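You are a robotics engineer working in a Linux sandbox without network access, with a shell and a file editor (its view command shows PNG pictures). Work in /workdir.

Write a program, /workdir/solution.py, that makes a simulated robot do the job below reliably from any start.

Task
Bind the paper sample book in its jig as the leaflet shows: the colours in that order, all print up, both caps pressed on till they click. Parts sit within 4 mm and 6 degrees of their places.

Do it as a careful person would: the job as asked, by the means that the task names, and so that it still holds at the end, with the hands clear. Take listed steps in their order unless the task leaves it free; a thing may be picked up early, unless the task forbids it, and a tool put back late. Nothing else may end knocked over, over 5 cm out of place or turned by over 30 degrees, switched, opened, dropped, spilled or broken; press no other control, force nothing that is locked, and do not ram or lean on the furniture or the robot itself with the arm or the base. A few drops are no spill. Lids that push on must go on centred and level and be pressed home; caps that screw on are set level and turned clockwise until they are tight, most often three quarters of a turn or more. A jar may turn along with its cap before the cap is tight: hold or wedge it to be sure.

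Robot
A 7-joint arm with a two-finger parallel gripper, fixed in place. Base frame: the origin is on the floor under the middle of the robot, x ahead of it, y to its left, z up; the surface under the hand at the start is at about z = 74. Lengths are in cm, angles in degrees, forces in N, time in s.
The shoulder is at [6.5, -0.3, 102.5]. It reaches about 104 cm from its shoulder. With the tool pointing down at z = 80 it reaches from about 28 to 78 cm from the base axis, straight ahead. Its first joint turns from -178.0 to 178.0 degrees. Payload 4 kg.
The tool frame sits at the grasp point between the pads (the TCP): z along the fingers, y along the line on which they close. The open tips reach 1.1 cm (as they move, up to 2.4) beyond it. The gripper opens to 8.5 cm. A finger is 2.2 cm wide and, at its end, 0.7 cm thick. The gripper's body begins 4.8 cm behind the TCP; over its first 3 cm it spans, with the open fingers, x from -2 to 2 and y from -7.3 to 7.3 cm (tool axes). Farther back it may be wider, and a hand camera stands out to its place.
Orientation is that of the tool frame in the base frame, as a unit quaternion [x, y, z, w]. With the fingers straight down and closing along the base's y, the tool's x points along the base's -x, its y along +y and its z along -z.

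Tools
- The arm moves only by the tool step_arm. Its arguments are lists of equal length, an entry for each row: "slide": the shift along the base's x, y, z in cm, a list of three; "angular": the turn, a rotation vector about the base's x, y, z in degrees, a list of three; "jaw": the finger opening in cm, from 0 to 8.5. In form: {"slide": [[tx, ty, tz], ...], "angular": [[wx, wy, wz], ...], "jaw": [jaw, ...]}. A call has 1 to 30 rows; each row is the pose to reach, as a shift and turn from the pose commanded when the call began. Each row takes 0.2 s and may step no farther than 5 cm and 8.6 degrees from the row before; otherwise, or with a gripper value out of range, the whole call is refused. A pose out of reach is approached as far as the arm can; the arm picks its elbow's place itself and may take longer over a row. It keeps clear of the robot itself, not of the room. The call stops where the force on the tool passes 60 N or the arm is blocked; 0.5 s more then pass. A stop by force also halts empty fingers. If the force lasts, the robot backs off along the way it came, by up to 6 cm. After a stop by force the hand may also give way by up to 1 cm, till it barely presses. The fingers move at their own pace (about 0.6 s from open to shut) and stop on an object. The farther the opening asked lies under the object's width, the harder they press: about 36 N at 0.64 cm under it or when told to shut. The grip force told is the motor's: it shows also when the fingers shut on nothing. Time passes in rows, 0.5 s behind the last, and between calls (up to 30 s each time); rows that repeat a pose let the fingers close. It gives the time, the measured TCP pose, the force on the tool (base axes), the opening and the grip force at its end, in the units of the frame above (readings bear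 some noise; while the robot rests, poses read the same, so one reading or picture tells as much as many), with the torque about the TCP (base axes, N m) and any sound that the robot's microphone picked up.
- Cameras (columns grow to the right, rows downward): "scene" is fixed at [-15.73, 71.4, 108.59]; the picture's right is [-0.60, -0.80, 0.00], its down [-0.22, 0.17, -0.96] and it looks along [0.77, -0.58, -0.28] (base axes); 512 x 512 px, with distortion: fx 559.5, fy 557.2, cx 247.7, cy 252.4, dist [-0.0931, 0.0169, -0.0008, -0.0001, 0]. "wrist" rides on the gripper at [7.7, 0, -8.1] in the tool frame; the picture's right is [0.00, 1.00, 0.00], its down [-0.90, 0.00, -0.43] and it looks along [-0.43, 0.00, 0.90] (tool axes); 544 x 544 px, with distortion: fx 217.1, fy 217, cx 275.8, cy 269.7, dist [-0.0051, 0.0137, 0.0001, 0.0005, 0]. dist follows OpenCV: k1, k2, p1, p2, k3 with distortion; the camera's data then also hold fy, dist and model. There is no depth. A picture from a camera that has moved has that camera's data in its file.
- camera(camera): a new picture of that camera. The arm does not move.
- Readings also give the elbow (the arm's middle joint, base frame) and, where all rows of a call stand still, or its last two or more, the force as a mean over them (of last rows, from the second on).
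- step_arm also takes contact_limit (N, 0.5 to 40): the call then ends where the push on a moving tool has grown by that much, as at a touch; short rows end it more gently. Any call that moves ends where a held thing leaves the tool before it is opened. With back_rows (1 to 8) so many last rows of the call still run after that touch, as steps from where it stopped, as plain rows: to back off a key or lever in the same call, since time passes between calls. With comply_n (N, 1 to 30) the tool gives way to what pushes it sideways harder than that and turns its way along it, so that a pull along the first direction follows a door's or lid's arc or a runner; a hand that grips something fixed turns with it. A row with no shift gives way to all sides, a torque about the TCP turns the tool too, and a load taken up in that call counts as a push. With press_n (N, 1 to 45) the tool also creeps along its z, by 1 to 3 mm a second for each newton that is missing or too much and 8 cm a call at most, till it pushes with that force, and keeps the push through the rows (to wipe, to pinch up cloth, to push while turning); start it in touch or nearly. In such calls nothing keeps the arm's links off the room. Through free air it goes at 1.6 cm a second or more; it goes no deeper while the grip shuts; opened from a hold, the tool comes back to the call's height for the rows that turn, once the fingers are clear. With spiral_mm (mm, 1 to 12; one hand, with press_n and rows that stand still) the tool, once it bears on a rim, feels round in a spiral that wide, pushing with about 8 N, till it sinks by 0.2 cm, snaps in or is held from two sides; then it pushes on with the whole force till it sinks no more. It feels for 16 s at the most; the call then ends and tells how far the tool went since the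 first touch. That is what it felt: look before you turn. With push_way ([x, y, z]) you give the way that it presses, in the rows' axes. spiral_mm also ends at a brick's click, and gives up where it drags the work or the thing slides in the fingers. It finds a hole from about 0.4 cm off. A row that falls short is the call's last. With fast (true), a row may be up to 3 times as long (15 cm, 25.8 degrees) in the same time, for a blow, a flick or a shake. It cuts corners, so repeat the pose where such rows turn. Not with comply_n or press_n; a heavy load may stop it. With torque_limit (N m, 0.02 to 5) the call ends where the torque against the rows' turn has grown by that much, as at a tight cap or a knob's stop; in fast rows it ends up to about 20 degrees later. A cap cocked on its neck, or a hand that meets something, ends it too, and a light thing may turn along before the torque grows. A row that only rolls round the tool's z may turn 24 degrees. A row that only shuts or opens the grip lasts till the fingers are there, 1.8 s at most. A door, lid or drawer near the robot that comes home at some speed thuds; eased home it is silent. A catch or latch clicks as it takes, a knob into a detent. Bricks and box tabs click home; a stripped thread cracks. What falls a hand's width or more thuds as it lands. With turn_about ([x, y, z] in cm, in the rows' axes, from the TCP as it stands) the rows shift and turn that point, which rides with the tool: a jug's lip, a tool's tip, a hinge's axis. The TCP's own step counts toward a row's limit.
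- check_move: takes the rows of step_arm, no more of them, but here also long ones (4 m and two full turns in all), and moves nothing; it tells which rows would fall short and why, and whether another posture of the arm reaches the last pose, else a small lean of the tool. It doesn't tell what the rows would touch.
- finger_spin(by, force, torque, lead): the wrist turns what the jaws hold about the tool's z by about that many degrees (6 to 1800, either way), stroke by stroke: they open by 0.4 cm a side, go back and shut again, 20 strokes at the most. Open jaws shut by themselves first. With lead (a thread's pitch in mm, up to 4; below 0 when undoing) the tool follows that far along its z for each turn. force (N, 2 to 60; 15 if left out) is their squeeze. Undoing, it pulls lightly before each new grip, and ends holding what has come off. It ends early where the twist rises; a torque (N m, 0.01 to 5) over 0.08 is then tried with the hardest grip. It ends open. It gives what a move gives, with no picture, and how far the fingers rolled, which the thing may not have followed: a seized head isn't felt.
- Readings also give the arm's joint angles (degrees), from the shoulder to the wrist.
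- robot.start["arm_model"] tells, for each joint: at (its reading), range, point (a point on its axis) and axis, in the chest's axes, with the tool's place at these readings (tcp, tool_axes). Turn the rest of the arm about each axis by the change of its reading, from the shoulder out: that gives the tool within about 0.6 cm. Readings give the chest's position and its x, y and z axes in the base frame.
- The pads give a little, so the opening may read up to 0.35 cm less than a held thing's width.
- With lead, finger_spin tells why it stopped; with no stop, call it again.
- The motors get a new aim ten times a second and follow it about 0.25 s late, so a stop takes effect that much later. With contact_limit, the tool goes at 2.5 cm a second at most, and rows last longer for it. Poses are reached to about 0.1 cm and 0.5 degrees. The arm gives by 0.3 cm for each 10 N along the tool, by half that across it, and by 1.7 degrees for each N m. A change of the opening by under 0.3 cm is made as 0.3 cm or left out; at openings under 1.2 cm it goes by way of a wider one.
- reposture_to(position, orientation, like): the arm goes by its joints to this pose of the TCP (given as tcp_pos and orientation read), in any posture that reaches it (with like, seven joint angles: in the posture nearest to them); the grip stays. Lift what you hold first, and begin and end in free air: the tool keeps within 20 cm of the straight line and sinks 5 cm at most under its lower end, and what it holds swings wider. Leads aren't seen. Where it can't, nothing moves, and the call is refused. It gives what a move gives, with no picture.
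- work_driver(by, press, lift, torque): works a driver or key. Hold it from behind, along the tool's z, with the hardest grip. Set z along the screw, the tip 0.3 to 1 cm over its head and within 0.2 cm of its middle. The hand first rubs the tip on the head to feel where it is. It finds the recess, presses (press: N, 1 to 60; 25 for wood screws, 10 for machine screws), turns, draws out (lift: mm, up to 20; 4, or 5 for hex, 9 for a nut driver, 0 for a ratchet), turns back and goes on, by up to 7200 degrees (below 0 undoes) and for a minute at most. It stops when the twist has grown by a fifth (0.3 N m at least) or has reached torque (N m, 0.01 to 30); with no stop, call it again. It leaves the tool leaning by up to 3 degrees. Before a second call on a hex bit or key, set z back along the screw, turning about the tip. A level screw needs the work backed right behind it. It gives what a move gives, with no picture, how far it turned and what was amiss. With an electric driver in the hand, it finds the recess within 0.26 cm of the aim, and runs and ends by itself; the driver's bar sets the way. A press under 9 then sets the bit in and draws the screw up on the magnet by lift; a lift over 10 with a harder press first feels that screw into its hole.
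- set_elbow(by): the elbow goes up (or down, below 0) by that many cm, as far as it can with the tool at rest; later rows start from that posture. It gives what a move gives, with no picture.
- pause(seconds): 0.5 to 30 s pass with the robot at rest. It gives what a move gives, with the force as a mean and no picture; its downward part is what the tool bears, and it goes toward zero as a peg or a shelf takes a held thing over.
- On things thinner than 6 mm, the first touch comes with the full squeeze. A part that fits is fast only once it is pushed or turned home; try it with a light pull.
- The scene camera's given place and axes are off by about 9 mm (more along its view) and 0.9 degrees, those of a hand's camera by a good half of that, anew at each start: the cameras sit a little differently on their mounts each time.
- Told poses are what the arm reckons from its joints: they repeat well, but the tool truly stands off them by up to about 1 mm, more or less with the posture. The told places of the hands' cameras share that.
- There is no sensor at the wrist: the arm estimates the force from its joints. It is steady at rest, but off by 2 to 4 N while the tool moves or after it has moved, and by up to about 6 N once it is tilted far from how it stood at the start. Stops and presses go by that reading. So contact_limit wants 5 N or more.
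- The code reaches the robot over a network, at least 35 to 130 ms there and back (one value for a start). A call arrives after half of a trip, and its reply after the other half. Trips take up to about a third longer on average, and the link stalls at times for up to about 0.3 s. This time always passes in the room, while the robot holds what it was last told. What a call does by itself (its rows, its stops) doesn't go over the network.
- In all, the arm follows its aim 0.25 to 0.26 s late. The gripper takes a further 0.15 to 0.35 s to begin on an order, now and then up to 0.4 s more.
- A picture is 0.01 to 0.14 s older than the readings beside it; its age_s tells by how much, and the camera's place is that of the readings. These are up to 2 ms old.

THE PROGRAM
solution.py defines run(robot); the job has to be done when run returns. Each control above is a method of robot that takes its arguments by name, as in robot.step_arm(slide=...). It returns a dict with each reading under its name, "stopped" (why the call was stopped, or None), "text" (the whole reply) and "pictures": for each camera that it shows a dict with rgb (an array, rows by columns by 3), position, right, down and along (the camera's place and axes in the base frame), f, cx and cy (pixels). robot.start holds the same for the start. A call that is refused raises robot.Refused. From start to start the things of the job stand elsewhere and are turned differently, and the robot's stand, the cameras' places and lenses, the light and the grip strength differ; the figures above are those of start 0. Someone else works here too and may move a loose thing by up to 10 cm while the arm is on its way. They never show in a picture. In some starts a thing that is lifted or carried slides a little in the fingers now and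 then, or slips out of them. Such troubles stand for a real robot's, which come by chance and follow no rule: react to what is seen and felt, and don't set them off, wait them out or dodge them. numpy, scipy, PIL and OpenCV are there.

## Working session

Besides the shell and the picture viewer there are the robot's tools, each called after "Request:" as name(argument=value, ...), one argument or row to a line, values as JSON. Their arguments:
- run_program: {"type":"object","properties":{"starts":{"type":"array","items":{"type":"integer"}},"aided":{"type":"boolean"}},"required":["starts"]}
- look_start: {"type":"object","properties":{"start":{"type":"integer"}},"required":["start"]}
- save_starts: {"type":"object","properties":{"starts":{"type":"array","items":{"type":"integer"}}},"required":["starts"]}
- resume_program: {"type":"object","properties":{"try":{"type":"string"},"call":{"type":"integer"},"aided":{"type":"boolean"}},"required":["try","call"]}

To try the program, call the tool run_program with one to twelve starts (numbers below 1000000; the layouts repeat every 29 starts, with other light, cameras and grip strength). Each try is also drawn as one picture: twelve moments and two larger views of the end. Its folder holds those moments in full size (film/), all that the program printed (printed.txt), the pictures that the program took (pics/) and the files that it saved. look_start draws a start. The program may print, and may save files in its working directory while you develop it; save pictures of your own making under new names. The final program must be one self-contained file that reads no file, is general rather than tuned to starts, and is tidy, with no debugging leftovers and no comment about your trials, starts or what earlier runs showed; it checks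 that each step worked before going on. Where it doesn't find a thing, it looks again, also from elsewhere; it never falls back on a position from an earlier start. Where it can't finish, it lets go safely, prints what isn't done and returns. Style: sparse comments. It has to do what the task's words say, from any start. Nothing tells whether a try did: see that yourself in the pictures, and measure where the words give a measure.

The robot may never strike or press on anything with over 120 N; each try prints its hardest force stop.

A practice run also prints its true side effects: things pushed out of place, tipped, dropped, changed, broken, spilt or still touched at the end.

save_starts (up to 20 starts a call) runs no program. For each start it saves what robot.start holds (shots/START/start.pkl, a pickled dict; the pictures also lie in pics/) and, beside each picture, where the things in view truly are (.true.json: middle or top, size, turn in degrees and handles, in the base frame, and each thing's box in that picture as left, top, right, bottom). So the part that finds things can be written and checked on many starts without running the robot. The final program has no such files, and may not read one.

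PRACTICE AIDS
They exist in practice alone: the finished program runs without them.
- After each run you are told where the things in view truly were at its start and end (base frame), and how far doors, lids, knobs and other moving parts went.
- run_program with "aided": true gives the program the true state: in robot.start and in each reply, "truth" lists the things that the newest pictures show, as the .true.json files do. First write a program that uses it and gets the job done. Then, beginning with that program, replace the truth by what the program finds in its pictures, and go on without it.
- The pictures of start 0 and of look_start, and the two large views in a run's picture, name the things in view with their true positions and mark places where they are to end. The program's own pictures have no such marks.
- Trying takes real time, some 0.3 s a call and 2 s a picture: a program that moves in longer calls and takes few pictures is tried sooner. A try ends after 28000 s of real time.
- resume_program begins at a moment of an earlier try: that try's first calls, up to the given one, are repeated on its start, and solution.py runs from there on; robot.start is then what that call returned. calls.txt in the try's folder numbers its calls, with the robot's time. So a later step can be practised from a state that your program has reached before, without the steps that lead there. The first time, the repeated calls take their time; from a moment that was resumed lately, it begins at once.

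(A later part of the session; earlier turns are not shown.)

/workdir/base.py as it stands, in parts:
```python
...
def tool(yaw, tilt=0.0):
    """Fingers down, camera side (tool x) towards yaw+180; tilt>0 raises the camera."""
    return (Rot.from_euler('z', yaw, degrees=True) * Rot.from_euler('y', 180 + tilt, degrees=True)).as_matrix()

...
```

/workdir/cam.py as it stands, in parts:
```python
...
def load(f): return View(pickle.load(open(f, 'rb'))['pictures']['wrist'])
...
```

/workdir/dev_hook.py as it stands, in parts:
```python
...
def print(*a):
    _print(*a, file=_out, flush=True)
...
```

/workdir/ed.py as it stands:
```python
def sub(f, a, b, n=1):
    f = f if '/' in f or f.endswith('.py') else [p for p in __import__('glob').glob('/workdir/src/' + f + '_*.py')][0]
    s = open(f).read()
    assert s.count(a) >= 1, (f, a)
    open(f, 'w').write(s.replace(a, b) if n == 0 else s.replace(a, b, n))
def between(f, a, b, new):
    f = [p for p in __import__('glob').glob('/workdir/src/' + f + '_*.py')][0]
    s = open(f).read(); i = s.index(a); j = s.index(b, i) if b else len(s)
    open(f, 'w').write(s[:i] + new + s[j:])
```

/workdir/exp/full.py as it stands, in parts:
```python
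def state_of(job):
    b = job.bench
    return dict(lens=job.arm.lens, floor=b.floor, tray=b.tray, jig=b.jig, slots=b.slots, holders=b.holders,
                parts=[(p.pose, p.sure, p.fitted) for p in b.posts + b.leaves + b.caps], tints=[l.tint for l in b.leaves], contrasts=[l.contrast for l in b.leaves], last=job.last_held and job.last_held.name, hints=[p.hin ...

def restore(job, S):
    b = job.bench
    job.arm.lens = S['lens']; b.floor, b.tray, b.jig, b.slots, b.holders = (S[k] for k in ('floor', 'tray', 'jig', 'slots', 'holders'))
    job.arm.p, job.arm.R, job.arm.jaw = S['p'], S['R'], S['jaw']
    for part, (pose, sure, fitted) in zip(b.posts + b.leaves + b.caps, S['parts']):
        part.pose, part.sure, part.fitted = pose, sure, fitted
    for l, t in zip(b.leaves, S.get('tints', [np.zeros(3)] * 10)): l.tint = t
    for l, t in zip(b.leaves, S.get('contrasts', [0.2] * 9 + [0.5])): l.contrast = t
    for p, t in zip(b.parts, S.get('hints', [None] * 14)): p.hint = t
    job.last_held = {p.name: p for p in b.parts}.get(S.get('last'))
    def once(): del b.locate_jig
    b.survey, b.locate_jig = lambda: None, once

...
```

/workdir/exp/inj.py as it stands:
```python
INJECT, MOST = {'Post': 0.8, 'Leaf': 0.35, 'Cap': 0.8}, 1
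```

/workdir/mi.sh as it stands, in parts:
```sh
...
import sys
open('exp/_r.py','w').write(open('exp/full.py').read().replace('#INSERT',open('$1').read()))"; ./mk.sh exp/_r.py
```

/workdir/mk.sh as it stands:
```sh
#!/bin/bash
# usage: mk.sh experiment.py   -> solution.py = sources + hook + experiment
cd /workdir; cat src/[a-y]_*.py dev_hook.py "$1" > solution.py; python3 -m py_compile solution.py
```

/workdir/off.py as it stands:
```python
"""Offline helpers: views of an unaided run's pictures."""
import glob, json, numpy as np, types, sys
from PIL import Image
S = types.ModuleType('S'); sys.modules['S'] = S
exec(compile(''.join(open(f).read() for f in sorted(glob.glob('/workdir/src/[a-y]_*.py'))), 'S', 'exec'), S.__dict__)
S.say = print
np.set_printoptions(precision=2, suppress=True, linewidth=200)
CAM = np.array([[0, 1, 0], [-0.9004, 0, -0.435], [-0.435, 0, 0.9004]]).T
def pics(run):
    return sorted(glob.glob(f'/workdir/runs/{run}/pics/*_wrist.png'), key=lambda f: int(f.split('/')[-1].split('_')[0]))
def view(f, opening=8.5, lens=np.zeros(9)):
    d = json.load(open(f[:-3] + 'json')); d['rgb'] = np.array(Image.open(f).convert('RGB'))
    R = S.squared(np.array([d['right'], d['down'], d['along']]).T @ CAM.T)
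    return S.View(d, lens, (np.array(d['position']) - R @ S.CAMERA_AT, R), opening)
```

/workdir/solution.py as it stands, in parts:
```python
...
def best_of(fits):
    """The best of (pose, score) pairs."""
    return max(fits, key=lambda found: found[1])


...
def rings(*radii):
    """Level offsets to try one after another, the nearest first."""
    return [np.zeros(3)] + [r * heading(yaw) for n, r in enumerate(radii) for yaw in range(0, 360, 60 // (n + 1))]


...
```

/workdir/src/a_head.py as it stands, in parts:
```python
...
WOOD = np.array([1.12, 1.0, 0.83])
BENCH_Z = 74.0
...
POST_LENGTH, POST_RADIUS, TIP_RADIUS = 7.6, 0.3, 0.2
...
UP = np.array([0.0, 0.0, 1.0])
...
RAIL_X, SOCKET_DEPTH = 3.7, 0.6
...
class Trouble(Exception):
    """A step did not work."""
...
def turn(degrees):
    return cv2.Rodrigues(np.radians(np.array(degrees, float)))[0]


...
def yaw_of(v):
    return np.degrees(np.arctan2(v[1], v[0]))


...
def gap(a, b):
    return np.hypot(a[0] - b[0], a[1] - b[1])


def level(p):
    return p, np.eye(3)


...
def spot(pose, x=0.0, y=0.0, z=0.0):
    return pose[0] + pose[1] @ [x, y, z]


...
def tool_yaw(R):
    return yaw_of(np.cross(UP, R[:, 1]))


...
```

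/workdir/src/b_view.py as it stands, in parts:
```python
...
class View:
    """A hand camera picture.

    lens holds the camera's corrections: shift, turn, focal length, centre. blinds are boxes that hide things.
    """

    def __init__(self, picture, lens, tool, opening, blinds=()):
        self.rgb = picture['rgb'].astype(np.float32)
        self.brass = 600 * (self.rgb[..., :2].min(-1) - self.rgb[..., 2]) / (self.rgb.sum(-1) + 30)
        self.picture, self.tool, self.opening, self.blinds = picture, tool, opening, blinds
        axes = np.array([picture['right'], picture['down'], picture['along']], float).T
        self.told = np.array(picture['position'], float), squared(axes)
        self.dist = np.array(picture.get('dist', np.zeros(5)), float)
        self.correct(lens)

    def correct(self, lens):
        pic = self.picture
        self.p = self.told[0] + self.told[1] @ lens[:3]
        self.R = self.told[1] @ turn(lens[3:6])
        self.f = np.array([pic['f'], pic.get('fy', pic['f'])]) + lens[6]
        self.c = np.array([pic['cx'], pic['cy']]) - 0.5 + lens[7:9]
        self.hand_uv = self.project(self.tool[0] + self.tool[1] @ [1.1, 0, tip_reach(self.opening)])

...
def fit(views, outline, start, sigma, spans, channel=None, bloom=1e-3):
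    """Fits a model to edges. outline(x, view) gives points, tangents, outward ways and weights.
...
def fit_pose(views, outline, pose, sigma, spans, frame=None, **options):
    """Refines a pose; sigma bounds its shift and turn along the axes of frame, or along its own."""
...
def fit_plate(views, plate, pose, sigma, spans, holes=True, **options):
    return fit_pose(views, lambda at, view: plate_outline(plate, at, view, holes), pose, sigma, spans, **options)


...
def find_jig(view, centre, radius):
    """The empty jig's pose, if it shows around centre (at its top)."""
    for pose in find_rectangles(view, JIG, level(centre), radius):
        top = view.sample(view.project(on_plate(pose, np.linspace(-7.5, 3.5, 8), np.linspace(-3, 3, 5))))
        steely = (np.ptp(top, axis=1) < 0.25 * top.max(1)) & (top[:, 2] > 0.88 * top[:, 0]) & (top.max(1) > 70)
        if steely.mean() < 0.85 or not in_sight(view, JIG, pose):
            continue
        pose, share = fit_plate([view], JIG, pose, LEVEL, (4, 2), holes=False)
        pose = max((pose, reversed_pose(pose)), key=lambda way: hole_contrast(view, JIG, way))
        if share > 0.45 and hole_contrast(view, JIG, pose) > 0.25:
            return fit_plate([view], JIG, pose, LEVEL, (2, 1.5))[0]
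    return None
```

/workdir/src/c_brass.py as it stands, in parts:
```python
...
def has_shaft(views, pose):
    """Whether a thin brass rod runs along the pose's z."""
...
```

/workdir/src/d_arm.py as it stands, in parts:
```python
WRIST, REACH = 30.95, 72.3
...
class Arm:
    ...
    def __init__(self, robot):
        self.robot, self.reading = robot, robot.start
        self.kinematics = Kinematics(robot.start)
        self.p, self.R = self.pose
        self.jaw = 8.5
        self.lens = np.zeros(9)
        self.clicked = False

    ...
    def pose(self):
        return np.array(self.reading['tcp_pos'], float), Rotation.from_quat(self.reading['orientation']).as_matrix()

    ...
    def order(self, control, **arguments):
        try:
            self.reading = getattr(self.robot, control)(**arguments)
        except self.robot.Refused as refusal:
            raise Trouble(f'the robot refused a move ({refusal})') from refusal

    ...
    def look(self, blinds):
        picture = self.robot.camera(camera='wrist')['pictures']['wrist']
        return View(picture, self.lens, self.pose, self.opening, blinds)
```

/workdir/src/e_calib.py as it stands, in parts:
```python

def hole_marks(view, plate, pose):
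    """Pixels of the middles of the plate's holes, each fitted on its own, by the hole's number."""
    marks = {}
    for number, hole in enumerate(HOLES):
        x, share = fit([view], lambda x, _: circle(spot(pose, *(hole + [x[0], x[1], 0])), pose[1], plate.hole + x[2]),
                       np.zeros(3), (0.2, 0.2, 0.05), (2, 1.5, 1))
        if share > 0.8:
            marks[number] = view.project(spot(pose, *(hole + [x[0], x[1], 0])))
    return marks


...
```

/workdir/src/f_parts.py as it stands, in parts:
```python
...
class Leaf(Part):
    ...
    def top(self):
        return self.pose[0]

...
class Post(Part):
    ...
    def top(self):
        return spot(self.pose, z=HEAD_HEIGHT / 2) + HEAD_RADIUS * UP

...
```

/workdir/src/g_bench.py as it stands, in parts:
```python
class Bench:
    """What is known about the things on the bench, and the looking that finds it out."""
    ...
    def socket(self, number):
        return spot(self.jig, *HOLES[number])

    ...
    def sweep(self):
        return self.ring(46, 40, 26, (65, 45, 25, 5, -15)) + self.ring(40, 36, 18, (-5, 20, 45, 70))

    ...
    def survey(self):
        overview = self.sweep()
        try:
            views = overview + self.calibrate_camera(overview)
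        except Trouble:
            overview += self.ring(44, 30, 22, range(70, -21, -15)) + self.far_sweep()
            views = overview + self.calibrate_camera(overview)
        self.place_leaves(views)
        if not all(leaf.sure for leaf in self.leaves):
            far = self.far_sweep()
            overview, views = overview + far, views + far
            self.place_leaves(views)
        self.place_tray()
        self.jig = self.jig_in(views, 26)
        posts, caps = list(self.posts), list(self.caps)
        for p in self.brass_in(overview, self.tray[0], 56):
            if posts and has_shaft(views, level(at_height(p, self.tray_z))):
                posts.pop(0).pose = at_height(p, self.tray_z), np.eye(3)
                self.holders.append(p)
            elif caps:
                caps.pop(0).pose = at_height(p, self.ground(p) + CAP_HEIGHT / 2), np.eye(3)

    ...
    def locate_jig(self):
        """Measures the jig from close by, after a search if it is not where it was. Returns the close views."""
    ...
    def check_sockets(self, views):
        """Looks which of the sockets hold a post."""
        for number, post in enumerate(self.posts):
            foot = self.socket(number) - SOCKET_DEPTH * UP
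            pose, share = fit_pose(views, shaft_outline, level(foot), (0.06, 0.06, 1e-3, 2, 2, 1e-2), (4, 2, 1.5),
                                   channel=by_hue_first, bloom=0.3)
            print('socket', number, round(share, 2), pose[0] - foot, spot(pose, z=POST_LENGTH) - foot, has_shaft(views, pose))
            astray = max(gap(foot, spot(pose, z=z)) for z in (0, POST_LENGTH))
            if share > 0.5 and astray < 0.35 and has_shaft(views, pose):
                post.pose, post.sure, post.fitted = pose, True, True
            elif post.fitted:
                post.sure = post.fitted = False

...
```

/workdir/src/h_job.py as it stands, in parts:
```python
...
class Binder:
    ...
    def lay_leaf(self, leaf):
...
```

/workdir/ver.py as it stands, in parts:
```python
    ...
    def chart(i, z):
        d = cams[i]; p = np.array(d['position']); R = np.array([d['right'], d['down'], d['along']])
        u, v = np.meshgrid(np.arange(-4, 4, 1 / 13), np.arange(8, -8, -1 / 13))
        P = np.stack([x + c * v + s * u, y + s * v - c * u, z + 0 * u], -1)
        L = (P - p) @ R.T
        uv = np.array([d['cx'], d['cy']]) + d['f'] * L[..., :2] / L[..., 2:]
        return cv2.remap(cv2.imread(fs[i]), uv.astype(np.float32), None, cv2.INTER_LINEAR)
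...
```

View /tmp/w.png

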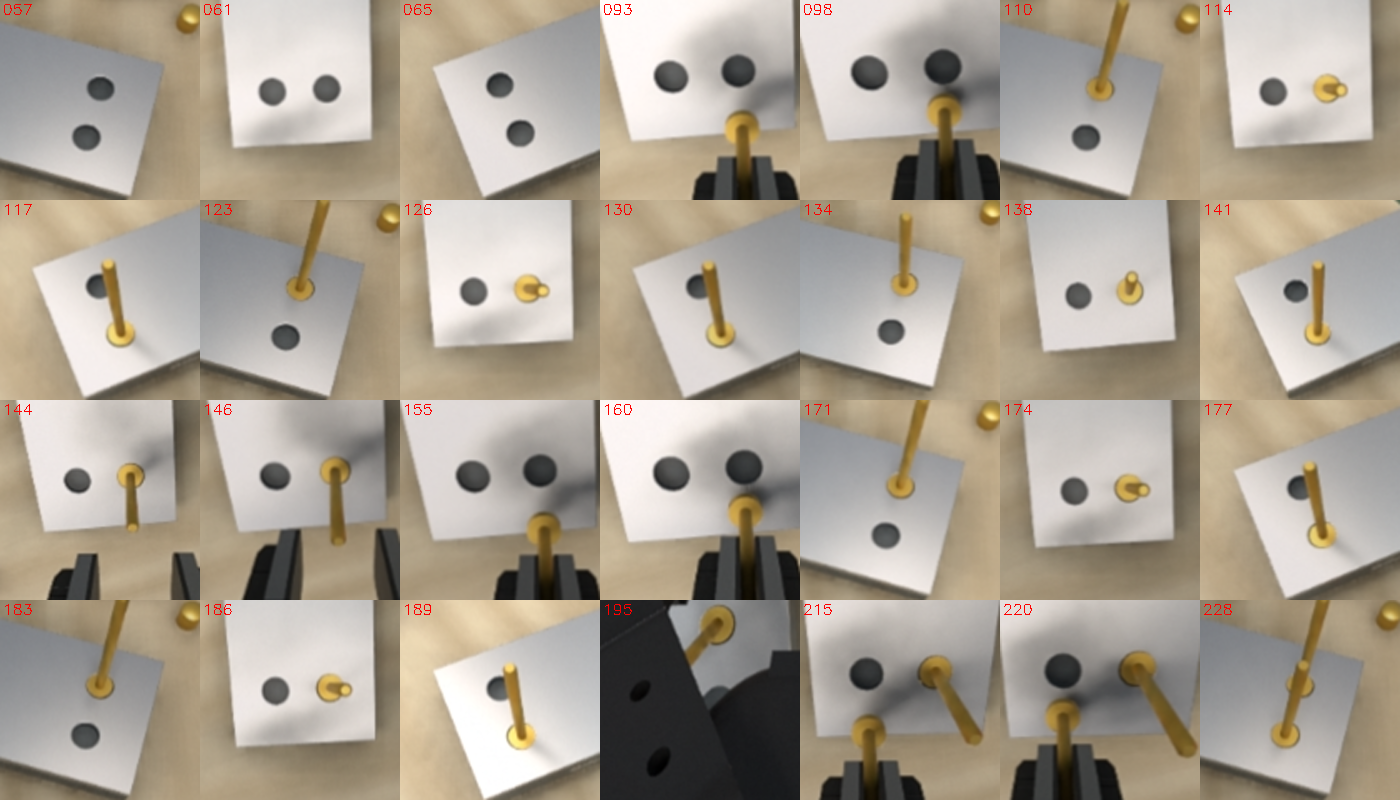

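```bash
cd /workdir && python3 - <<'EOF'
import sys; sys.path.insert(0, '/workdir')
from ed import sub, between
between('b', '    """A hand camera picture.', "        axes = np.array([picture['right']", '''    """A hand camera picture.

    lens holds the camera's corrections: shift, turn, focal length, centre. blinds are boxes that hide things.
    """

    def __init__(self, picture, lens, gains, tool, opening, blinds):
        self.picture, self.tool, self.opening, self.blinds = picture, tool, opening, blinds
''')
sub('b', """        self.correct(lens)

""", """        self.correct(lens)
        self.balance(gains)

    def balance(self, gains):
        self.rgb = np.minimum(self.picture['rgb'] * gains, 255).astype(np.float32)
        self.brass = 600 * (self.rgb[..., :2].min(-1) - self.rgb[..., 2]) / (self.rgb.sum(-1) + 30)

""")
sub('b', "top[:, 2] > 0.88 * top[:, 0]", "top[:, 2] > 0.86 * top[:, 0]")
sub('d', "self.lens = np.zeros(9)", "self.lens, self.gains = np.zeros(9), np.ones(3)")
sub('d', "View(picture, self.lens, self.pose", "View(picture, self.lens, self.gains, self.pose")
sub('e', "def hole_marks(", '''def white_balance(views):
    """The colour gains that give the tray's wood, which is most of what is bright within reach, its own hue."""
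    colours = []
    for view in views:
        places, rgb, seen = view.chart(level(BENCH_Z * UP), REACH, 1)
        near = np.linalg.norm(places[..., :2], axis=-1) < REACH - 2
        colours.append(rgb[seen & near & ((places - view.p) @ view.R[:, 2] > 10)])
    colours = np.vstack(colours)
    colours = colours[(colours[:, 0] > np.percentile(colours[:, 0], 60)) & (colours.max(1) < 250)]
    casts = np.log((colours + 1) / (colours[:, 1:2] + 1) / WOOD)
    casts = casts[np.ptp(casts, axis=1) < 0.35]
    cast = np.median(casts, 0) if len(casts) > 500 else np.zeros(3)
    return np.exp(cast.max() - cast)


def hole_marks(''')
sub('g', """        overview = self.sweep()
        try:
""", """        overview = self.sweep()
        self.arm.gains = white_balance(overview)
        for view in overview:
            view.balance(self.arm.gains)
        print('gains', self.arm.gains)
        try:
""")
sub('exp/full.py', "dict(lens=job.arm.lens,", "dict(gains=job.arm.gains, lens=job.arm.lens,")
sub('exp/full.py', "    job.arm.lens = S['lens'];", "    job.arm.gains = S.get('gains', np.ones(3)); job.arm.lens = S['lens'];")
s=open('off.py').read()
s=s.replace("lens=np.zeros(9)):","lens=np.zeros(9), gains=np.ones(3)):").replace("S.View(d, lens, (np.array(d['position']) - R @ S.CAMERA_AT, R), opening)","S.View(d, lens, gains, (np.array(d['position']) - R @ S.CAMERA_AT, R), opening, ())")
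s+='''
class FakeArm:
    """Hands out a run's pictures in their order."""
    def __init__(s, run, cast=(1, 1, 1)):
        s.fs = pics(run)[1:]; s.i = 0; s.lens, s.gains = np.zeros(9), np.ones(3); s.cast = np.array(cast)
        s.kinematics = types.SimpleNamespace(shoulder=np.array([6.5, -0.3, 102.5]))
    def travel(s, *a, **k): pass
    def reaches(s, *a, **k): return True
    def azimuth(s, p): return S.yaw_of(p - s.kinematics.shoulder)
    def goto(s, n): s.i = [int(f.split('/')[-1].split('_')[0]) for f in s.fs].index(n)
    def look(s, blinds=(), opening=8.5):
        v = view(s.fs[s.i], opening, s.lens, s.gains); s.i += 1; v.blinds = blinds
        if (s.cast != 1).any(): v.picture['rgb'] = np.minimum(v.picture['rgb'] * s.cast, 255).astype(np.uint8); v.balance(s.gains)
        return v
def bench(run, **k):
    b = S.Bench(FakeArm(run, **k)); b.survey(); return b
'''
open('off.py','w').write(s)
EOF
python3 - <<'EOF'
from off import *
b=bench('036_start115'); print(b.jig[0], [c.pose and c.pose[0] for c in b.posts+b.caps], b.floor)
b=bench('036_start112'); b.locate_jig(); print(b.jig[0], b.arm.lens, b.floor)
for n in (110,123,171,183,228):
    b.arm.goto(n); print(n); b.check_sockets(b.locate_jig())
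EOF
```

```text
gains [1.   1.04 1.16]
calibrating on 112
calibrating on 122
calibrating on 128
[49.85 10.35 77.4 ] [array([62.9 , -7.55, 75.2 ]), array([58.7 , -3.55, 75.2 ]), array([84.5 ,  6.45, 75.8 ]), array([51.7 , -5.95, 74.6 ])] 74.00331226596572
gains [1.01 1.   1.01]
calibrating on 120
calibrating on 122
calibrating on 126
jig share [-0.12 -0.12 -0.02] [0.81 0.83]
[62.17 27.27 77.25] [-0.04  0.2  -0.04 -0.31  0.21  0.07  0.23  1.3   0.34] 73.87120706340546
110
jig share [ 0.05 -0.01  0.01] [0.81 0.8 ]
socket 0 0.81 [-0.01 -0.03 -0.  ] [ 0.18 -0.49  7.58] True
socket 1 0.18 [0.01 0.01 0.  ] [-0.07 -0.01  7.6 ] False
123
jig share [ 0.02 -0.04 -0.01] [0.88 0.88]
socket 0 0.81 [-0.01 -0.02 -0.  ] [ 0.16 -0.44  7.59] True
socket 1 0.26 [0.03 0.01 0.  ] [-0.02 -0.02  7.6 ] False
171
jig share [ 0.04 -0.03  0.01] [0.88 0.88]
socket 0 0.83 [ 0.   -0.03 -0.  ] [ 0.22 -0.5   7.58] True
socket 1 0.15 [0.02 0.01 0.  ] [-0.02  0.01  7.6 ] False
183
jig share [ 0.04 -0.04  0.  ] [0.95 0.95]
socket 0 1.0 [ 0.02 -0.01 -0.  ] [ 0.09 -0.28  7.59] True
socket 1 0.26 [0.03 0.01 0.  ] [-0.04 -0.07  7.6 ] False
228
jig share [ 0.02 -0.04 -0.02] [0.91 0.91]
socket 0 0.96 [0.01 0.   0.  ] [ 0.08 -0.26  7.6 ] True
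socket 1 0.92 [-0.01 -0.02 -0.  ] [ 0.07 -0.13  7.6 ] True
```

```bash
cd /workdir && python3 - <<'EOF'
from off import *
import io, contextlib
b=bench('036_start112')
T={'grey':(34.0,29.1),'purple':(78.2,-1.7),'blue':(36.1,53.8),'green':(73.6,16.3),'yellow':(22.7,40.4),'orange':(66.9,9.6),'red':(40.7,35.8),'pink':(84.9,5.0),'white':(29.4,47.1),'black':(47.4,42.5)}
print([np.round(l.pose[0][:2]-T[l.name],2).tolist() for l in b.leaves], b.jig[0])
for n in (57,110,183,228):
    b.arm.goto(n); vs=[b.arm.look() for _ in range(3)]
    start=(np.array([62.0,27.1,77.4]), S.turn([0,0,209]))
    print(n,'all',*[np.round(x,2) for x in (lambda r:(r[0][0],r[1]))(S.fit_plate(vs,S.JIG,start,(0.5,0.5,0.5,1e-2,1e-2,4),(3,2,1.5,1.5)))])
    for v in vs:
        p,s=S.fit_plate([v],S.JIG,start,(0.5,0.5,0.5,1e-2,1e-2,4),(3,2,1.5,1.5)); print('   ',v.p,v.R[:,2],p[0],round(S.yaw_of(p[1][:,0]),1),round(s,2), json.load(open(b.arm.fs[b.arm.i-3+vs.index(v)][:-3]+'json'))['age_s'])
    if n>57:
        for z in (77.25,77.4):
            foot=S.spot((np.array([62.1,27.2,z]),start[1]),5.55,1.7,-0.6)
            p,s=S.fit_pose(vs,S.shaft_outline,S.level(foot),(0.3,0.3,1e-3,2,2,1e-2),(4,2,1.5),channel=S.by_hue_first,bloom=0.3); print('   shaft',p[0]-foot,S.spot(p,z=7.6)-foot,round(s,2))
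EOF
```

```text
gains [1.01 1.   1.01]
calibrating on 120
calibrating on 122
calibrating on 126
[[0.22, 0.21], [0.41, 0.23], [0.11, 0.28], [0.33, 0.31], [0.15, 0.19], [0.31, 0.24], [0.18, 0.21], [0.42, 0.27], [0.12, 0.22], [0.2, 0.27]] [62.29 27.38 77.27]
57 all [62.17 27.27 77.25] 0.82
    [51.8  33.72 97.65] [ 0.15 -0.15 -0.98] [62.2  27.17 77.16] -151.1 0.99 0.054
    [ 57.71  25.08 100.29] [-0.17 -0.08 -0.98] [62.18 27.27 77.21] -151.1 1.0 0.032
    [60.8  15.06 97.57] [-0.02  0.21 -0.98] [62.26 27.31 77.34] -151.1 0.99 0.045
110 all [62.21 27.26 77.27] 0.81
    [51.82 33.65 97.61] [ 0.15 -0.16 -0.98] [62.2  27.19 77.17] -151.0 0.98 0.036
    [ 57.6   24.9  100.35] [-0.16 -0.09 -0.98] [62.23 27.24 77.24] -151.2 0.95 0.038
    [60.66 14.85 97.59] [-0.01  0.21 -0.98] [62.29 27.29 77.33] -151.1 0.91 0.03
   shaft [ 0.18 -0.14 -0.  ] [ 0.28 -0.44  7.59] 0.79
   shaft [ 0.2  -0.16 -0.  ] [ 0.29 -0.46  7.59] 0.78
183 all [62.32 27.14 77.27] 0.95
    [51.84 33.5  97.54] [ 0.15 -0.15 -0.98] [62.29 27.16 77.31] -151.2 0.97 0.041
    [ 57.71  24.87 100.29] [-0.16 -0.08 -0.98] [62.33 27.12 77.26] -151.3 0.97 0.034
    [60.7  14.81 97.58] [-0.02  0.21 -0.98] [62.31 27.17 77.24] -151.2 0.92 0.026
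   shaft [ 0.23 -0.07 -0.  ] [ 0.28 -0.31  7.6 ] 1.0
   shaft [ 0.23 -0.09 -0.  ] [ 0.29 -0.32  7.6 ] 1.0
228 all [62.34 27.1  77.25] 0.91
    [51.92 33.45 97.6 ] [ 0.15 -0.15 -0.98] [62.31 27.15 77.31] -151.3 0.9 0.023
    [ 57.73  24.79 100.35] [-0.16 -0.08 -0.98] [62.34 27.08 77.27] -151.3 0.93 0.029
    [60.78 14.68 97.58] [-0.02  0.21 -0.98] [62.33 27.11 77.22] -151.2 0.92 0.021
   shaft [ 0.23 -0.09 -0.  ] [ 0.29 -0.33  7.6 ] 0.98
   shaft [ 0.24 -0.1  -0.  ] [ 0.29 -0.33  7.6 ] 0.98
```

```bash
cd /workdir && python3 - <<'EOF'
import sys; sys.path.insert(0, '/workdir')
from ed import sub
sub('g', """            astray = max(gap(foot, spot(pose, z=z)) for z in (0, POST_LENGTH))
            if share > 0.5 and astray < 0.35 and has_shaft(views, pose):
""", """            upright = gap(foot, pose[0]) < 0.35 and gap(foot, spot(pose, z=POST_LENGTH)) < 0.8
            if share > 0.5 and upright and has_shaft(views, pose):
""")
from off import *
import cv2
fs=pics('036_start116')
tiles=[]
for f in fs[60:]:
    v=view(f)
    if np.linalg.norm(v.p[:2]-[88.5,1.5])<30 and v.p[0]>68 and len(tiles)<40:
        t=cv2.resize(cv2.imread(f)[:400],(238,175),interpolation=cv2.INTER_AREA); cv2.putText(t,f.split('/')[-1][:3],(2,14),0,0.5,(0,0,255)); tiles.append(t)
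print(len(tiles))
tiles=tiles[:18]; tiles+= [tiles[0]*0]*(-len(tiles)%6)
cv2.imwrite('/tmp/w.png',np.vstack([np.hstack(tiles[i:i+6]) for i in range(0,len(tiles),6)]))
EOF
```

```text
17
```

View /tmp/w.png

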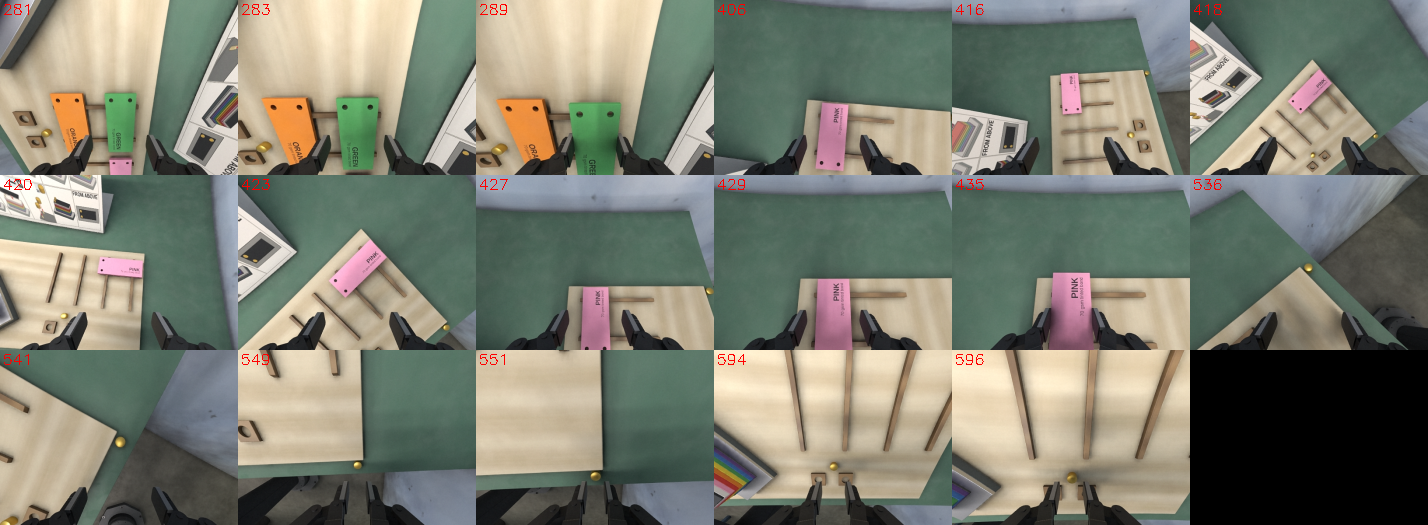

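```bash
cd /workdir && python3 - <<'EOF'
from off import *
b=bench('036_start116'); leaf=b.leaves[7]; print(leaf.pose[0], S.yaw_of(leaf.pose[1][:,0]), b.floor)
b.arm.goto(406); v=b.arm.look((),7.2); print(v.p, v.R[:,2])
for spans in ((6,3,1.5),(10,6,3,1.5)):
    p,s=leaf.fit([v],leaf.pose,leaf.sway,spans); print(p[0],S.yaw_of(p[1][:,0]),s)
p,s=leaf.fit([v],leaf.pose,(1,1,0.5,1,1,4),(10,6,3,1.5)); print(p[0],S.yaw_of(p[1][:,0]),s)
EOF
cat > sv.py <<'EOF'
import sys
from off import *
from multiprocessing import Pool
import io, contextlib
def one(a):
    run, cast = a
    try:
        with contextlib.redirect_stdout(io.StringIO()):
            b = bench(run, cast=cast); j = b.jig
        return f"{run[-3:]} {cast} gains {b.arm.gains} leaves {sum(l.sure for l in b.leaves)} jig {j and j[0]} brass {sum(p.pose is not None for p in b.posts)}{sum(p.pose is not None for p in b.caps)} floor {b.floor:.2f}"
    except Exception as e: return f'{run} {cast} ERR {e!r}'
if __name__ == '__main__':
    jobs = [(r, c) for r, cs in (('036_start115', [(1.06, 1, .9), (1.3, 1.3, 1.3), (.6, .6, .6)]), ('036_start110', [(.93, 1, 1.1), (1.15, 1.15, 1.15), (1, .9, 1), (.92, 1, .92)]),
            ('036_start117', [(1, 1, 1), (1.1, 1.1, 1.1), (1.05, 1, .9)]), ('035_start104', [(1, 1, 1), (1.15, 1.15, 1.15)])) for c in cs]
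    with Pool(4) as p:
        for r in p.imap(one, jobs): print(r, flush=True)
EOF
nproc; OMP_NUM_THREADS=1 python3 sv.py
```

```text
gains [1.06 1.03 1.  ]
calibrating on 110
calibrating on 114
calibrating on 134
[88.27  1.46 76.55] 134.75553178297366 73.95246145807059
[89.65 -0.2  96.26] [ 0.06 -0.05 -1.  ]
[88.4   1.45 76.41] 134.94743659041825 1.0
[88.4   1.45 76.41] 134.94410354884363 1.0
[88.4   1.45 76.41] 134.94584352526516 1.0
2
115 (1.06, 1, 0.9) gains [1.   1.1  1.35] leaves 10 jig [49.85 10.35 77.4 ] brass 22 floor 74.00
115 (1.3, 1.3, 1.3) gains [1.   1.05 1.18] leaves 10 jig [49.85 10.37 77.4 ] brass 22 floor 74.00
115 (0.6, 0.6, 0.6) gains [1.   1.04 1.15] leaves 10 jig [49.84 10.35 77.4 ] brass 22 floor 74.00
110 (0.93, 1, 1.1) gains [1.36 1.18 1.  ] leaves 10 jig [50.52 15.33 77.36] brass 22 floor 73.96
110 (1.15, 1.15, 1.15) gains [1.15 1.08 1.  ] leaves 10 jig [50.48 15.35 77.36] brass 22 floor 73.96
110 (1, 0.9, 1) gains [1.15 1.2  1.  ] leaves 10 jig [50.56 15.32 77.36] brass 22 floor 73.96
110 (0.92, 1, 0.92) gains [1.16 1.   1.01] leaves 10 jig [50.59 15.31 77.36] brass 22 floor 73.96
117 (1, 1, 1) gains [1.   1.04 1.08] leaves 10 jig [68.17 18.97 77.43] brass 22 floor 74.03
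117 (1.1, 1.1, 1.1) gains [1.   1.03 1.06] leaves 10 jig [68.15 18.99 77.44] brass 22 floor 74.04
117 (1.05, 1, 0.9) gains [1.   1.08 1.22] leaves 10 jig [68.17 18.97 77.43] brass 22 floor 74.03
104 (1, 1, 1) gains [1.08 1.05 1.  ] leaves 10 jig [62.59  9.6  77.36] brass 22 floor 73.96
104 (1.15, 1.15, 1.15) gains [1.07 1.05 1.  ] leaves 10 jig [62.59  9.6  77.37] brass 22 floor 73.97
```

```bash
cd /workdir && python3 - <<'EOF'
from off import *
S.white_balance=lambda v: np.ones(3)
b=bench('036_start116'); leaf=b.leaves[7]; print(leaf.pose[0], S.yaw_of(leaf.pose[1][:,0]), b.floor)
b.arm.goto(406); v=b.arm.look((),7.2); print(v.p, v.R[:,2])
for spans in ((6,3,1.5),(10,6,3,1.5)):
    p,s=leaf.fit([v],leaf.pose,leaf.sway,spans); print(p[0],S.yaw_of(p[1][:,0]),s)
print([f.split('/')[-1][:3] for f in b.arm.fs if 390<int(f.split('/')[-1][:3])<440])
EOF
grep -n "406\|405\|404" runs/036_start116/calls.txt | head -3
```

```text
gains [1. 1. 1.]
calibrating on 110
calibrating on 114
calibrating on 134
[88.26  1.46 76.55] 134.73689264552922 73.95214898090603
[89.65 -0.2  96.26] [ 0.06 -0.05 -1.  ]
[88.4   1.45 76.41] 134.94657212713707 1.0
[88.4   1.45 76.41] 134.9463458616592 1.0
['394', '403', '406', '409', '412', '414', '416', '418', '420', '423', '427', '429', '435', '439']
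282:282 404.2 s step_arm
283:283 405.6 s step_arm
284:284 405.6 s camera
```

```bash
cd /workdir && python3 - <<'EOF'
from off import *
b=bench('036_start116')
for n in (403,406,409,427,429):
    b.arm.goto(n); v=b.arm.look((),7.2); print(n, v.p, v.R[:,2], v.tool[0], S.tool_yaw(v.tool[1]))
print([(l.name, l.pose[0], round(S.yaw_of(l.pose[1][:,0]),1)) for l in b.leaves])
EOF
cat exp/one.py; cat mi.sh
```

```text
gains [1.06 1.03 1.  ]
calibrating on 110
calibrating on 114
calibrating on 134
403 [54.47 24.65 97.42] [-0.05 -0.42 -0.91] [53.38 16.61 88.55] 83.70127204921538
406 [89.65 -0.2  96.26] [ 0.06 -0.05 -1.  ] [87.68  1.64 84.55] -39.840787028275635
409 [ 46.36  27.4  103.04] [ 0.15 -0.16 -0.98] [45.77 28.3  91.07] -47.93114747279266
427 [88.41  1.23 96.64] [ 0.18 -0.18 -0.97] [88.04  1.77 84.64] -44.88694340076716
429 [88.29  1.34 92.21] [ 0.18 -0.19 -0.97] [87.95  1.84 80.21] -44.99302030513461
[('grey', array([37.44, 25.56, 76.15]), np.float64(134.9)), ('purple', array([81.59, -5.19, 76.55]), np.float64(134.9)), ('blue', array([39.6 , 50.25, 76.55]), np.float64(134.8)), ('green', array([77.  , 12.78, 76.55]), np.float64(134.9)), ('yellow', array([26.19, 36.85, 76.55]), np.float64(135.0)), ('orange', array([70.34,  6.12, 76.55]), np.float64(135.1)), ('red', array([44.16, 32.24, 76.55]), np.float64(134.9)), ('pink', array([88.27,  1.46, 76.55]), np.float64(134.8)), ('white', array([32.9 , 43.55, 76.55]), np.float64(135.0)), ('black', array([50.89, 38.95, 76.15]), np.float64(134.9))]
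class Done(Exception): pass
def EXPERIMENT(job):
    see_to=job.see_to; first=[]
    def once(part):
        first.append(part)
        if part is not first[0] and first[0].fitted: raise Done
        see_to(part)
    job.see_to=once
    with suppress(Done): job.bind()
#!/bin/bash
# mi.sh exp/inj.py : full run with an insert
cd /workdir; python3 -c "
import sys
open('exp/_r.py','w').write(open('exp/full.py').read().replace('#INSERT',open('$1').read()))"; ./mk.sh exp/_r.py
```

```bash
cd /workdir && cat > exp/x1.py <<'EOF'
white_balance = lambda views: np.ones(3)
def EXPERIMENT(job):
    b = job.bench
    b.survey(); b.locate_jig()
    for l in b.leaves: say(l.name, l.pose[0], yaw_of(l.pose[1][:, 0]))
    for n, p in enumerate(b.posts): p.pose = level(b.socket(n) - SOCKET_DEPTH * UP)
    for l in b.leaves[:7]: l.pose = None
    leaf = b.leaves[7]
    def stop(*a): raise Trouble('stop')
    job.watch_held = stop
    job.lay_leaf(leaf)
EOF
./mi.sh exp/x1.py
```

```text
(no output)
```

Request:
run_program(
  starts=[116],
  aided=true,
)

```text
start 116: the program ran to its end; ended at 112 s after 64 calls; force stops 0; side effects: sample pink is still touched; picture: runs/037_start116/film.png
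truly, at the start (base frame, cm): binding jig middle [53.5, 16.7, 76.3], turned -96.0 degrees; grey punched board middle [37.5, 25.5, 76.0], turned -45.0 degrees; purple sample pad middle [81.7, -5.2, 76.2], turned -45.0 degrees; blue sample pad middle [39.7, 50.3, 76.2], turned -45.0 degrees; green sample pad middle [77.1, 12.8, 76.2], turned -45.0 degrees; yellow sample pad middle [26.2, 36.8, 76.2], turned -45.0 degrees; orange sample pad middle [70.4, 6.1, 76.2], turned -45.0 degrees; red sample pad middle [44.3, 32.2, 76.2], turned -45.0 degrees; pink sample pad middle [88.5, 1.5, 76.2], turned -45.0 degrees; white sample pad middle [33.0, 43.6, 76.2], turned -45.0 degrees; black title board middle [51.0, 39.0, 76.0], turned -45.0 degrees; brass binding post middle [62.3, 0.1, 79.0], turned -45.0 degrees; brass binding post middle [66.5, -4.2, 79.0], turned -45.0 degrees; brass post cap middle [74.1, -21.8, 74.6], turned -100.0 degrees; brass post cap middle [67.0, 0.0, 75.8], turned 2.0 degrees; sample book board middle [57.3, 19.2, 74.9], turned -45.0 degrees
truly, at the end (base frame, cm): binding jig middle [53.5, 16.7, 76.3], turned -96.0 degrees; grey punched board middle [37.5, 25.5, 76.0], turned -45.0 degrees; purple sample pad middle [81.7, -5.2, 76.2], turned -45.0 degrees; blue sample pad middle [39.7, 50.3, 76.2], turned -45.0 degrees; green sample pad middle [77.1, 12.8, 76.2], turned -45.0 degrees; yellow sample pad middle [26.2, 36.8, 76.2], turned -45.0 degrees; orange sample pad middle [70.4, 6.1, 76.2], turned -45.0 degrees; red sample pad middle [44.3, 32.2, 76.2], turned -45.0 degrees; pink sample pad middle [88.4, 1.4, 78.3], turned -45.0 degrees; white sample pad middle [33.0, 43.6, 76.2], turned -45.0 degrees; black title board middle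 [51.0, 39.0, 76.0], turned -45.0 degrees; brass binding post middle [62.3, 0.1, 79.0], turned -45.0 degrees; brass binding post middle [66.5, -4.2, 79.0], turned -45.0 degrees; brass post cap middle [74.1, -21.8, 74.6], turned -100.0 degrees; brass post cap middle [67.0, 0.0, 75.8], turned 2.0 degrees; sample book board middle [57.3, 19.2, 74.9], turned -45.0 degrees
grey [37.45 25.57 76.17] 134.89416315384403
purple [81.6  -5.2  76.57] 134.74043964449478
blue [39.6  50.28 76.57] 134.87001862417029
green [77.01 12.81 76.57] 134.83231993486194
yellow [26.18 36.85 76.57] 135.0411107887249
orange [70.33  6.11 76.57] 134.99421073517757
red [44.18 32.26 76.57] 134.90173982164154
pink [88.3   1.52 76.57] 134.90331177709015
white [32.89 43.56 76.57] 134.96011990203633
black [50.89 38.97 76.17] 134.78901497890706
FAILED stop
```

```bash
cd /workdir && tail -16 runs/037_start116/log.txt | cut -c1-170; python3 - <<'EOF'
from off import *
import io, contextlib
for k,f in enumerate(pics('036_start116')[1:4]+pics('037_start116')[1:4]): print(f[-14:], view(f).p)
b=bench('036_start116'); leaf=b.leaves[7]
b.arm.goto(406)
v=b.arm.look((),7.2)
for dx in (-.3,0,.3):
  for dy in (-.3,0,.3):
    print([round(leaf.fit([v],(leaf.pose[0]+[dx,dy,0],leaf.pose[1]@S.turn([0,0,a])),leaf.sway,(6,3,1.5))[1],2) for a in (-1,0,1,180)],end=' ')
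EOF
```

```text
white [32.89 43.56 76.57] 134.96011990203633
black [50.89 38.97 76.17] 134.78901497890706
[55] step  98.2 [54.12, 7.84, 88.57] yaw 92.7 tilt 38.1 F [0.0, -0.7, -0.2] M [0.1, 0.11, -0.27] w 8.51 0.0 q39,62  
[56] step  103.1 [87.77, 2.02, 88.59] yaw -45.1 tilt 39.8 F [-0.2, -0.3, 1.0] M [0.22, 0.07, 0.08] w 7.25 0.1 q42,61  
[57] step  104.3 [87.82, 2.01, 84.47] yaw -45.0 tilt 40.0 F [-0.3, -0.9, 1.5] M [0.24, 0.1, 0.3] w 7.25 0.0 q45,58  
[58] snap 23
confirm pink [88.39  1.43 76.55] [ 0.1  -0.1  -0.02] [-0.16  0.08  0.02] 1.0
[59] step  105.5 [87.87, 1.92, 79.99] yaw -45.0 tilt 40.1 F [-0.8, -1.4, 1.3] M [0.31, -0.06, 0.22] w 7.25 0.1 q45,55  
[60] snap 24
confirm pink [88.43  1.4  76.43] [ 0.03 -0.03 -0.12] [0.32 0.29 0.04] 1.0
[61] step  106.6 [87.94, 1.86, 79.85] yaw -45.0 tilt 39.4 F [-0.9, -0.9, 1.7] M [0.21, 0.1, 0.24] w 7.2 0.0 q45,55  
[62] step {'contact_limit': 8} 108.5 [87.91, 1.91, 77.36] yaw -45.0 tilt 39.4 F [0.0, -0.3, 1.1] M [0.26, 0.1, 0.1] w 7.2 0.1 q45,54  
[63] step  110.3 [87.91, 1.92, 77.39] yaw -45.1 tilt 39.6 F [0.0, -0.6, 0.5] M [0.24, 0.06, 0.11] w 5.59 34.5 q45,53  
[64] step  111.6 [87.94, 1.88, 79.39] yaw -45.1 tilt 39.6 F [-0.4, -1.3, 0.0] M [0.25, -0.09, 0.03] w 5.59 34.4 q45,55  
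FAILED stop
lens [ 0.09 -0.18 -0.85  0.22  0.32  0.08  0.45  0.09  0.3 ] floor 73.96695682880843
/002_wrist.png [ 25.4   41.55 114.  ]
/005_wrist.png [ 38.5   32.39 114.06]
/007_wrist.png [ 47.62  19.35 113.97]
/002_wrist.png [ 25.4   41.55 114.04]
/005_wrist.png [ 38.49  32.44 114.02]
/007_wrist.png [ 47.66  19.33 114.02]
gains [1.06 1.03 1.  ]
calibrating on 110
calibrating on 114
calibrating on 134
[np.float64(1.0), np.float64(0.39), np.float64(0.32), np.float64(0.78)] [np.float64(1.0), np.float64(1.0), np.float64(1.0), np.float64(0.78)] [np.float64(0.55), np.float64(0.55), np.float64(0.55), np.float64(0.61)] [np.float64(1.0), np.float64(1.0), np.float64(1.0), np.float64(0.78)] [np.float64(1.0), np.float64(1.0), np.float64(1.0), np.float64(0.78)] [np.float64(1.0), np.float64(1.0), np.float64(1.0), np.float64(0.78)] [np.float64(1.0), np.float64(1.0), np.float64(1.0), np.float64(0.78)] [np.float64(1.0), np.float64(1.0), np.float64(1.0), np.float64(0.78)] [np.float64(1.0), np.float64(1.0), np.float64(1.0), np.float64(0.78)] 
```

```bash
cd /workdir && python3 - <<'EOF'
import sys; sys.path.insert(0, '/workdir')
from ed import sub
sub('h', """        pose, share = part.fit([view], part.pose, part.sway, spans)
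        print('confirm'""", """        pose, share = part.fit([view], part.pose, part.sway, spans)
        if share < part.least_share:
            starts = [(part.pose[0] + offset, part.pose[1]) for offset in rings(0.4)]
            pose, share = best_of(part.fit([view], start, part.sway, spans) for start in starts)
        print('confirm'""")
sub('h', """raise Trouble(f'the {part.name} is not where it was')""", """raise Trouble('it is not where it was')""")
sub('h', """raise Trouble(f'there is no way to grip the {part.name}')""", """raise Trouble('there is no way to grip it')""")
sub('h', """raise Trouble(f'something is in the way of the fingers at the {part.name}')""", """raise Trouble('something is in the way of the fingers')""")
sub('h', """raise Trouble(f'the fingers missed the {part.name}')""", """raise Trouble('the fingers missed it')""")
sub('h', """raise Trouble(f'the {self.part.name} meets nothing beneath it')""", """raise Trouble('it meets nothing beneath it')""")
sub('h', """raise Trouble(f'there is no place to set the {part.name} down')""", """raise Trouble('there is no place to set it down')""")
sub('h', """raise Trouble(f'there is no way to press on the {part.name}')""", """raise Trouble('there is no way to press on it')""")
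sub('g', """raise Trouble(f'the {part.name} is not to be found')""", """raise Trouble('it is not to be found')""")
EOF
python3 final.py; cp solution.py final_v2.py
```

```text
unused in by_hue {'span'}
unused in channel {'pose'}
unused in channel {'pose'}
never used run
undefined top self
undefined top self
undefined top self
2119 lines
```

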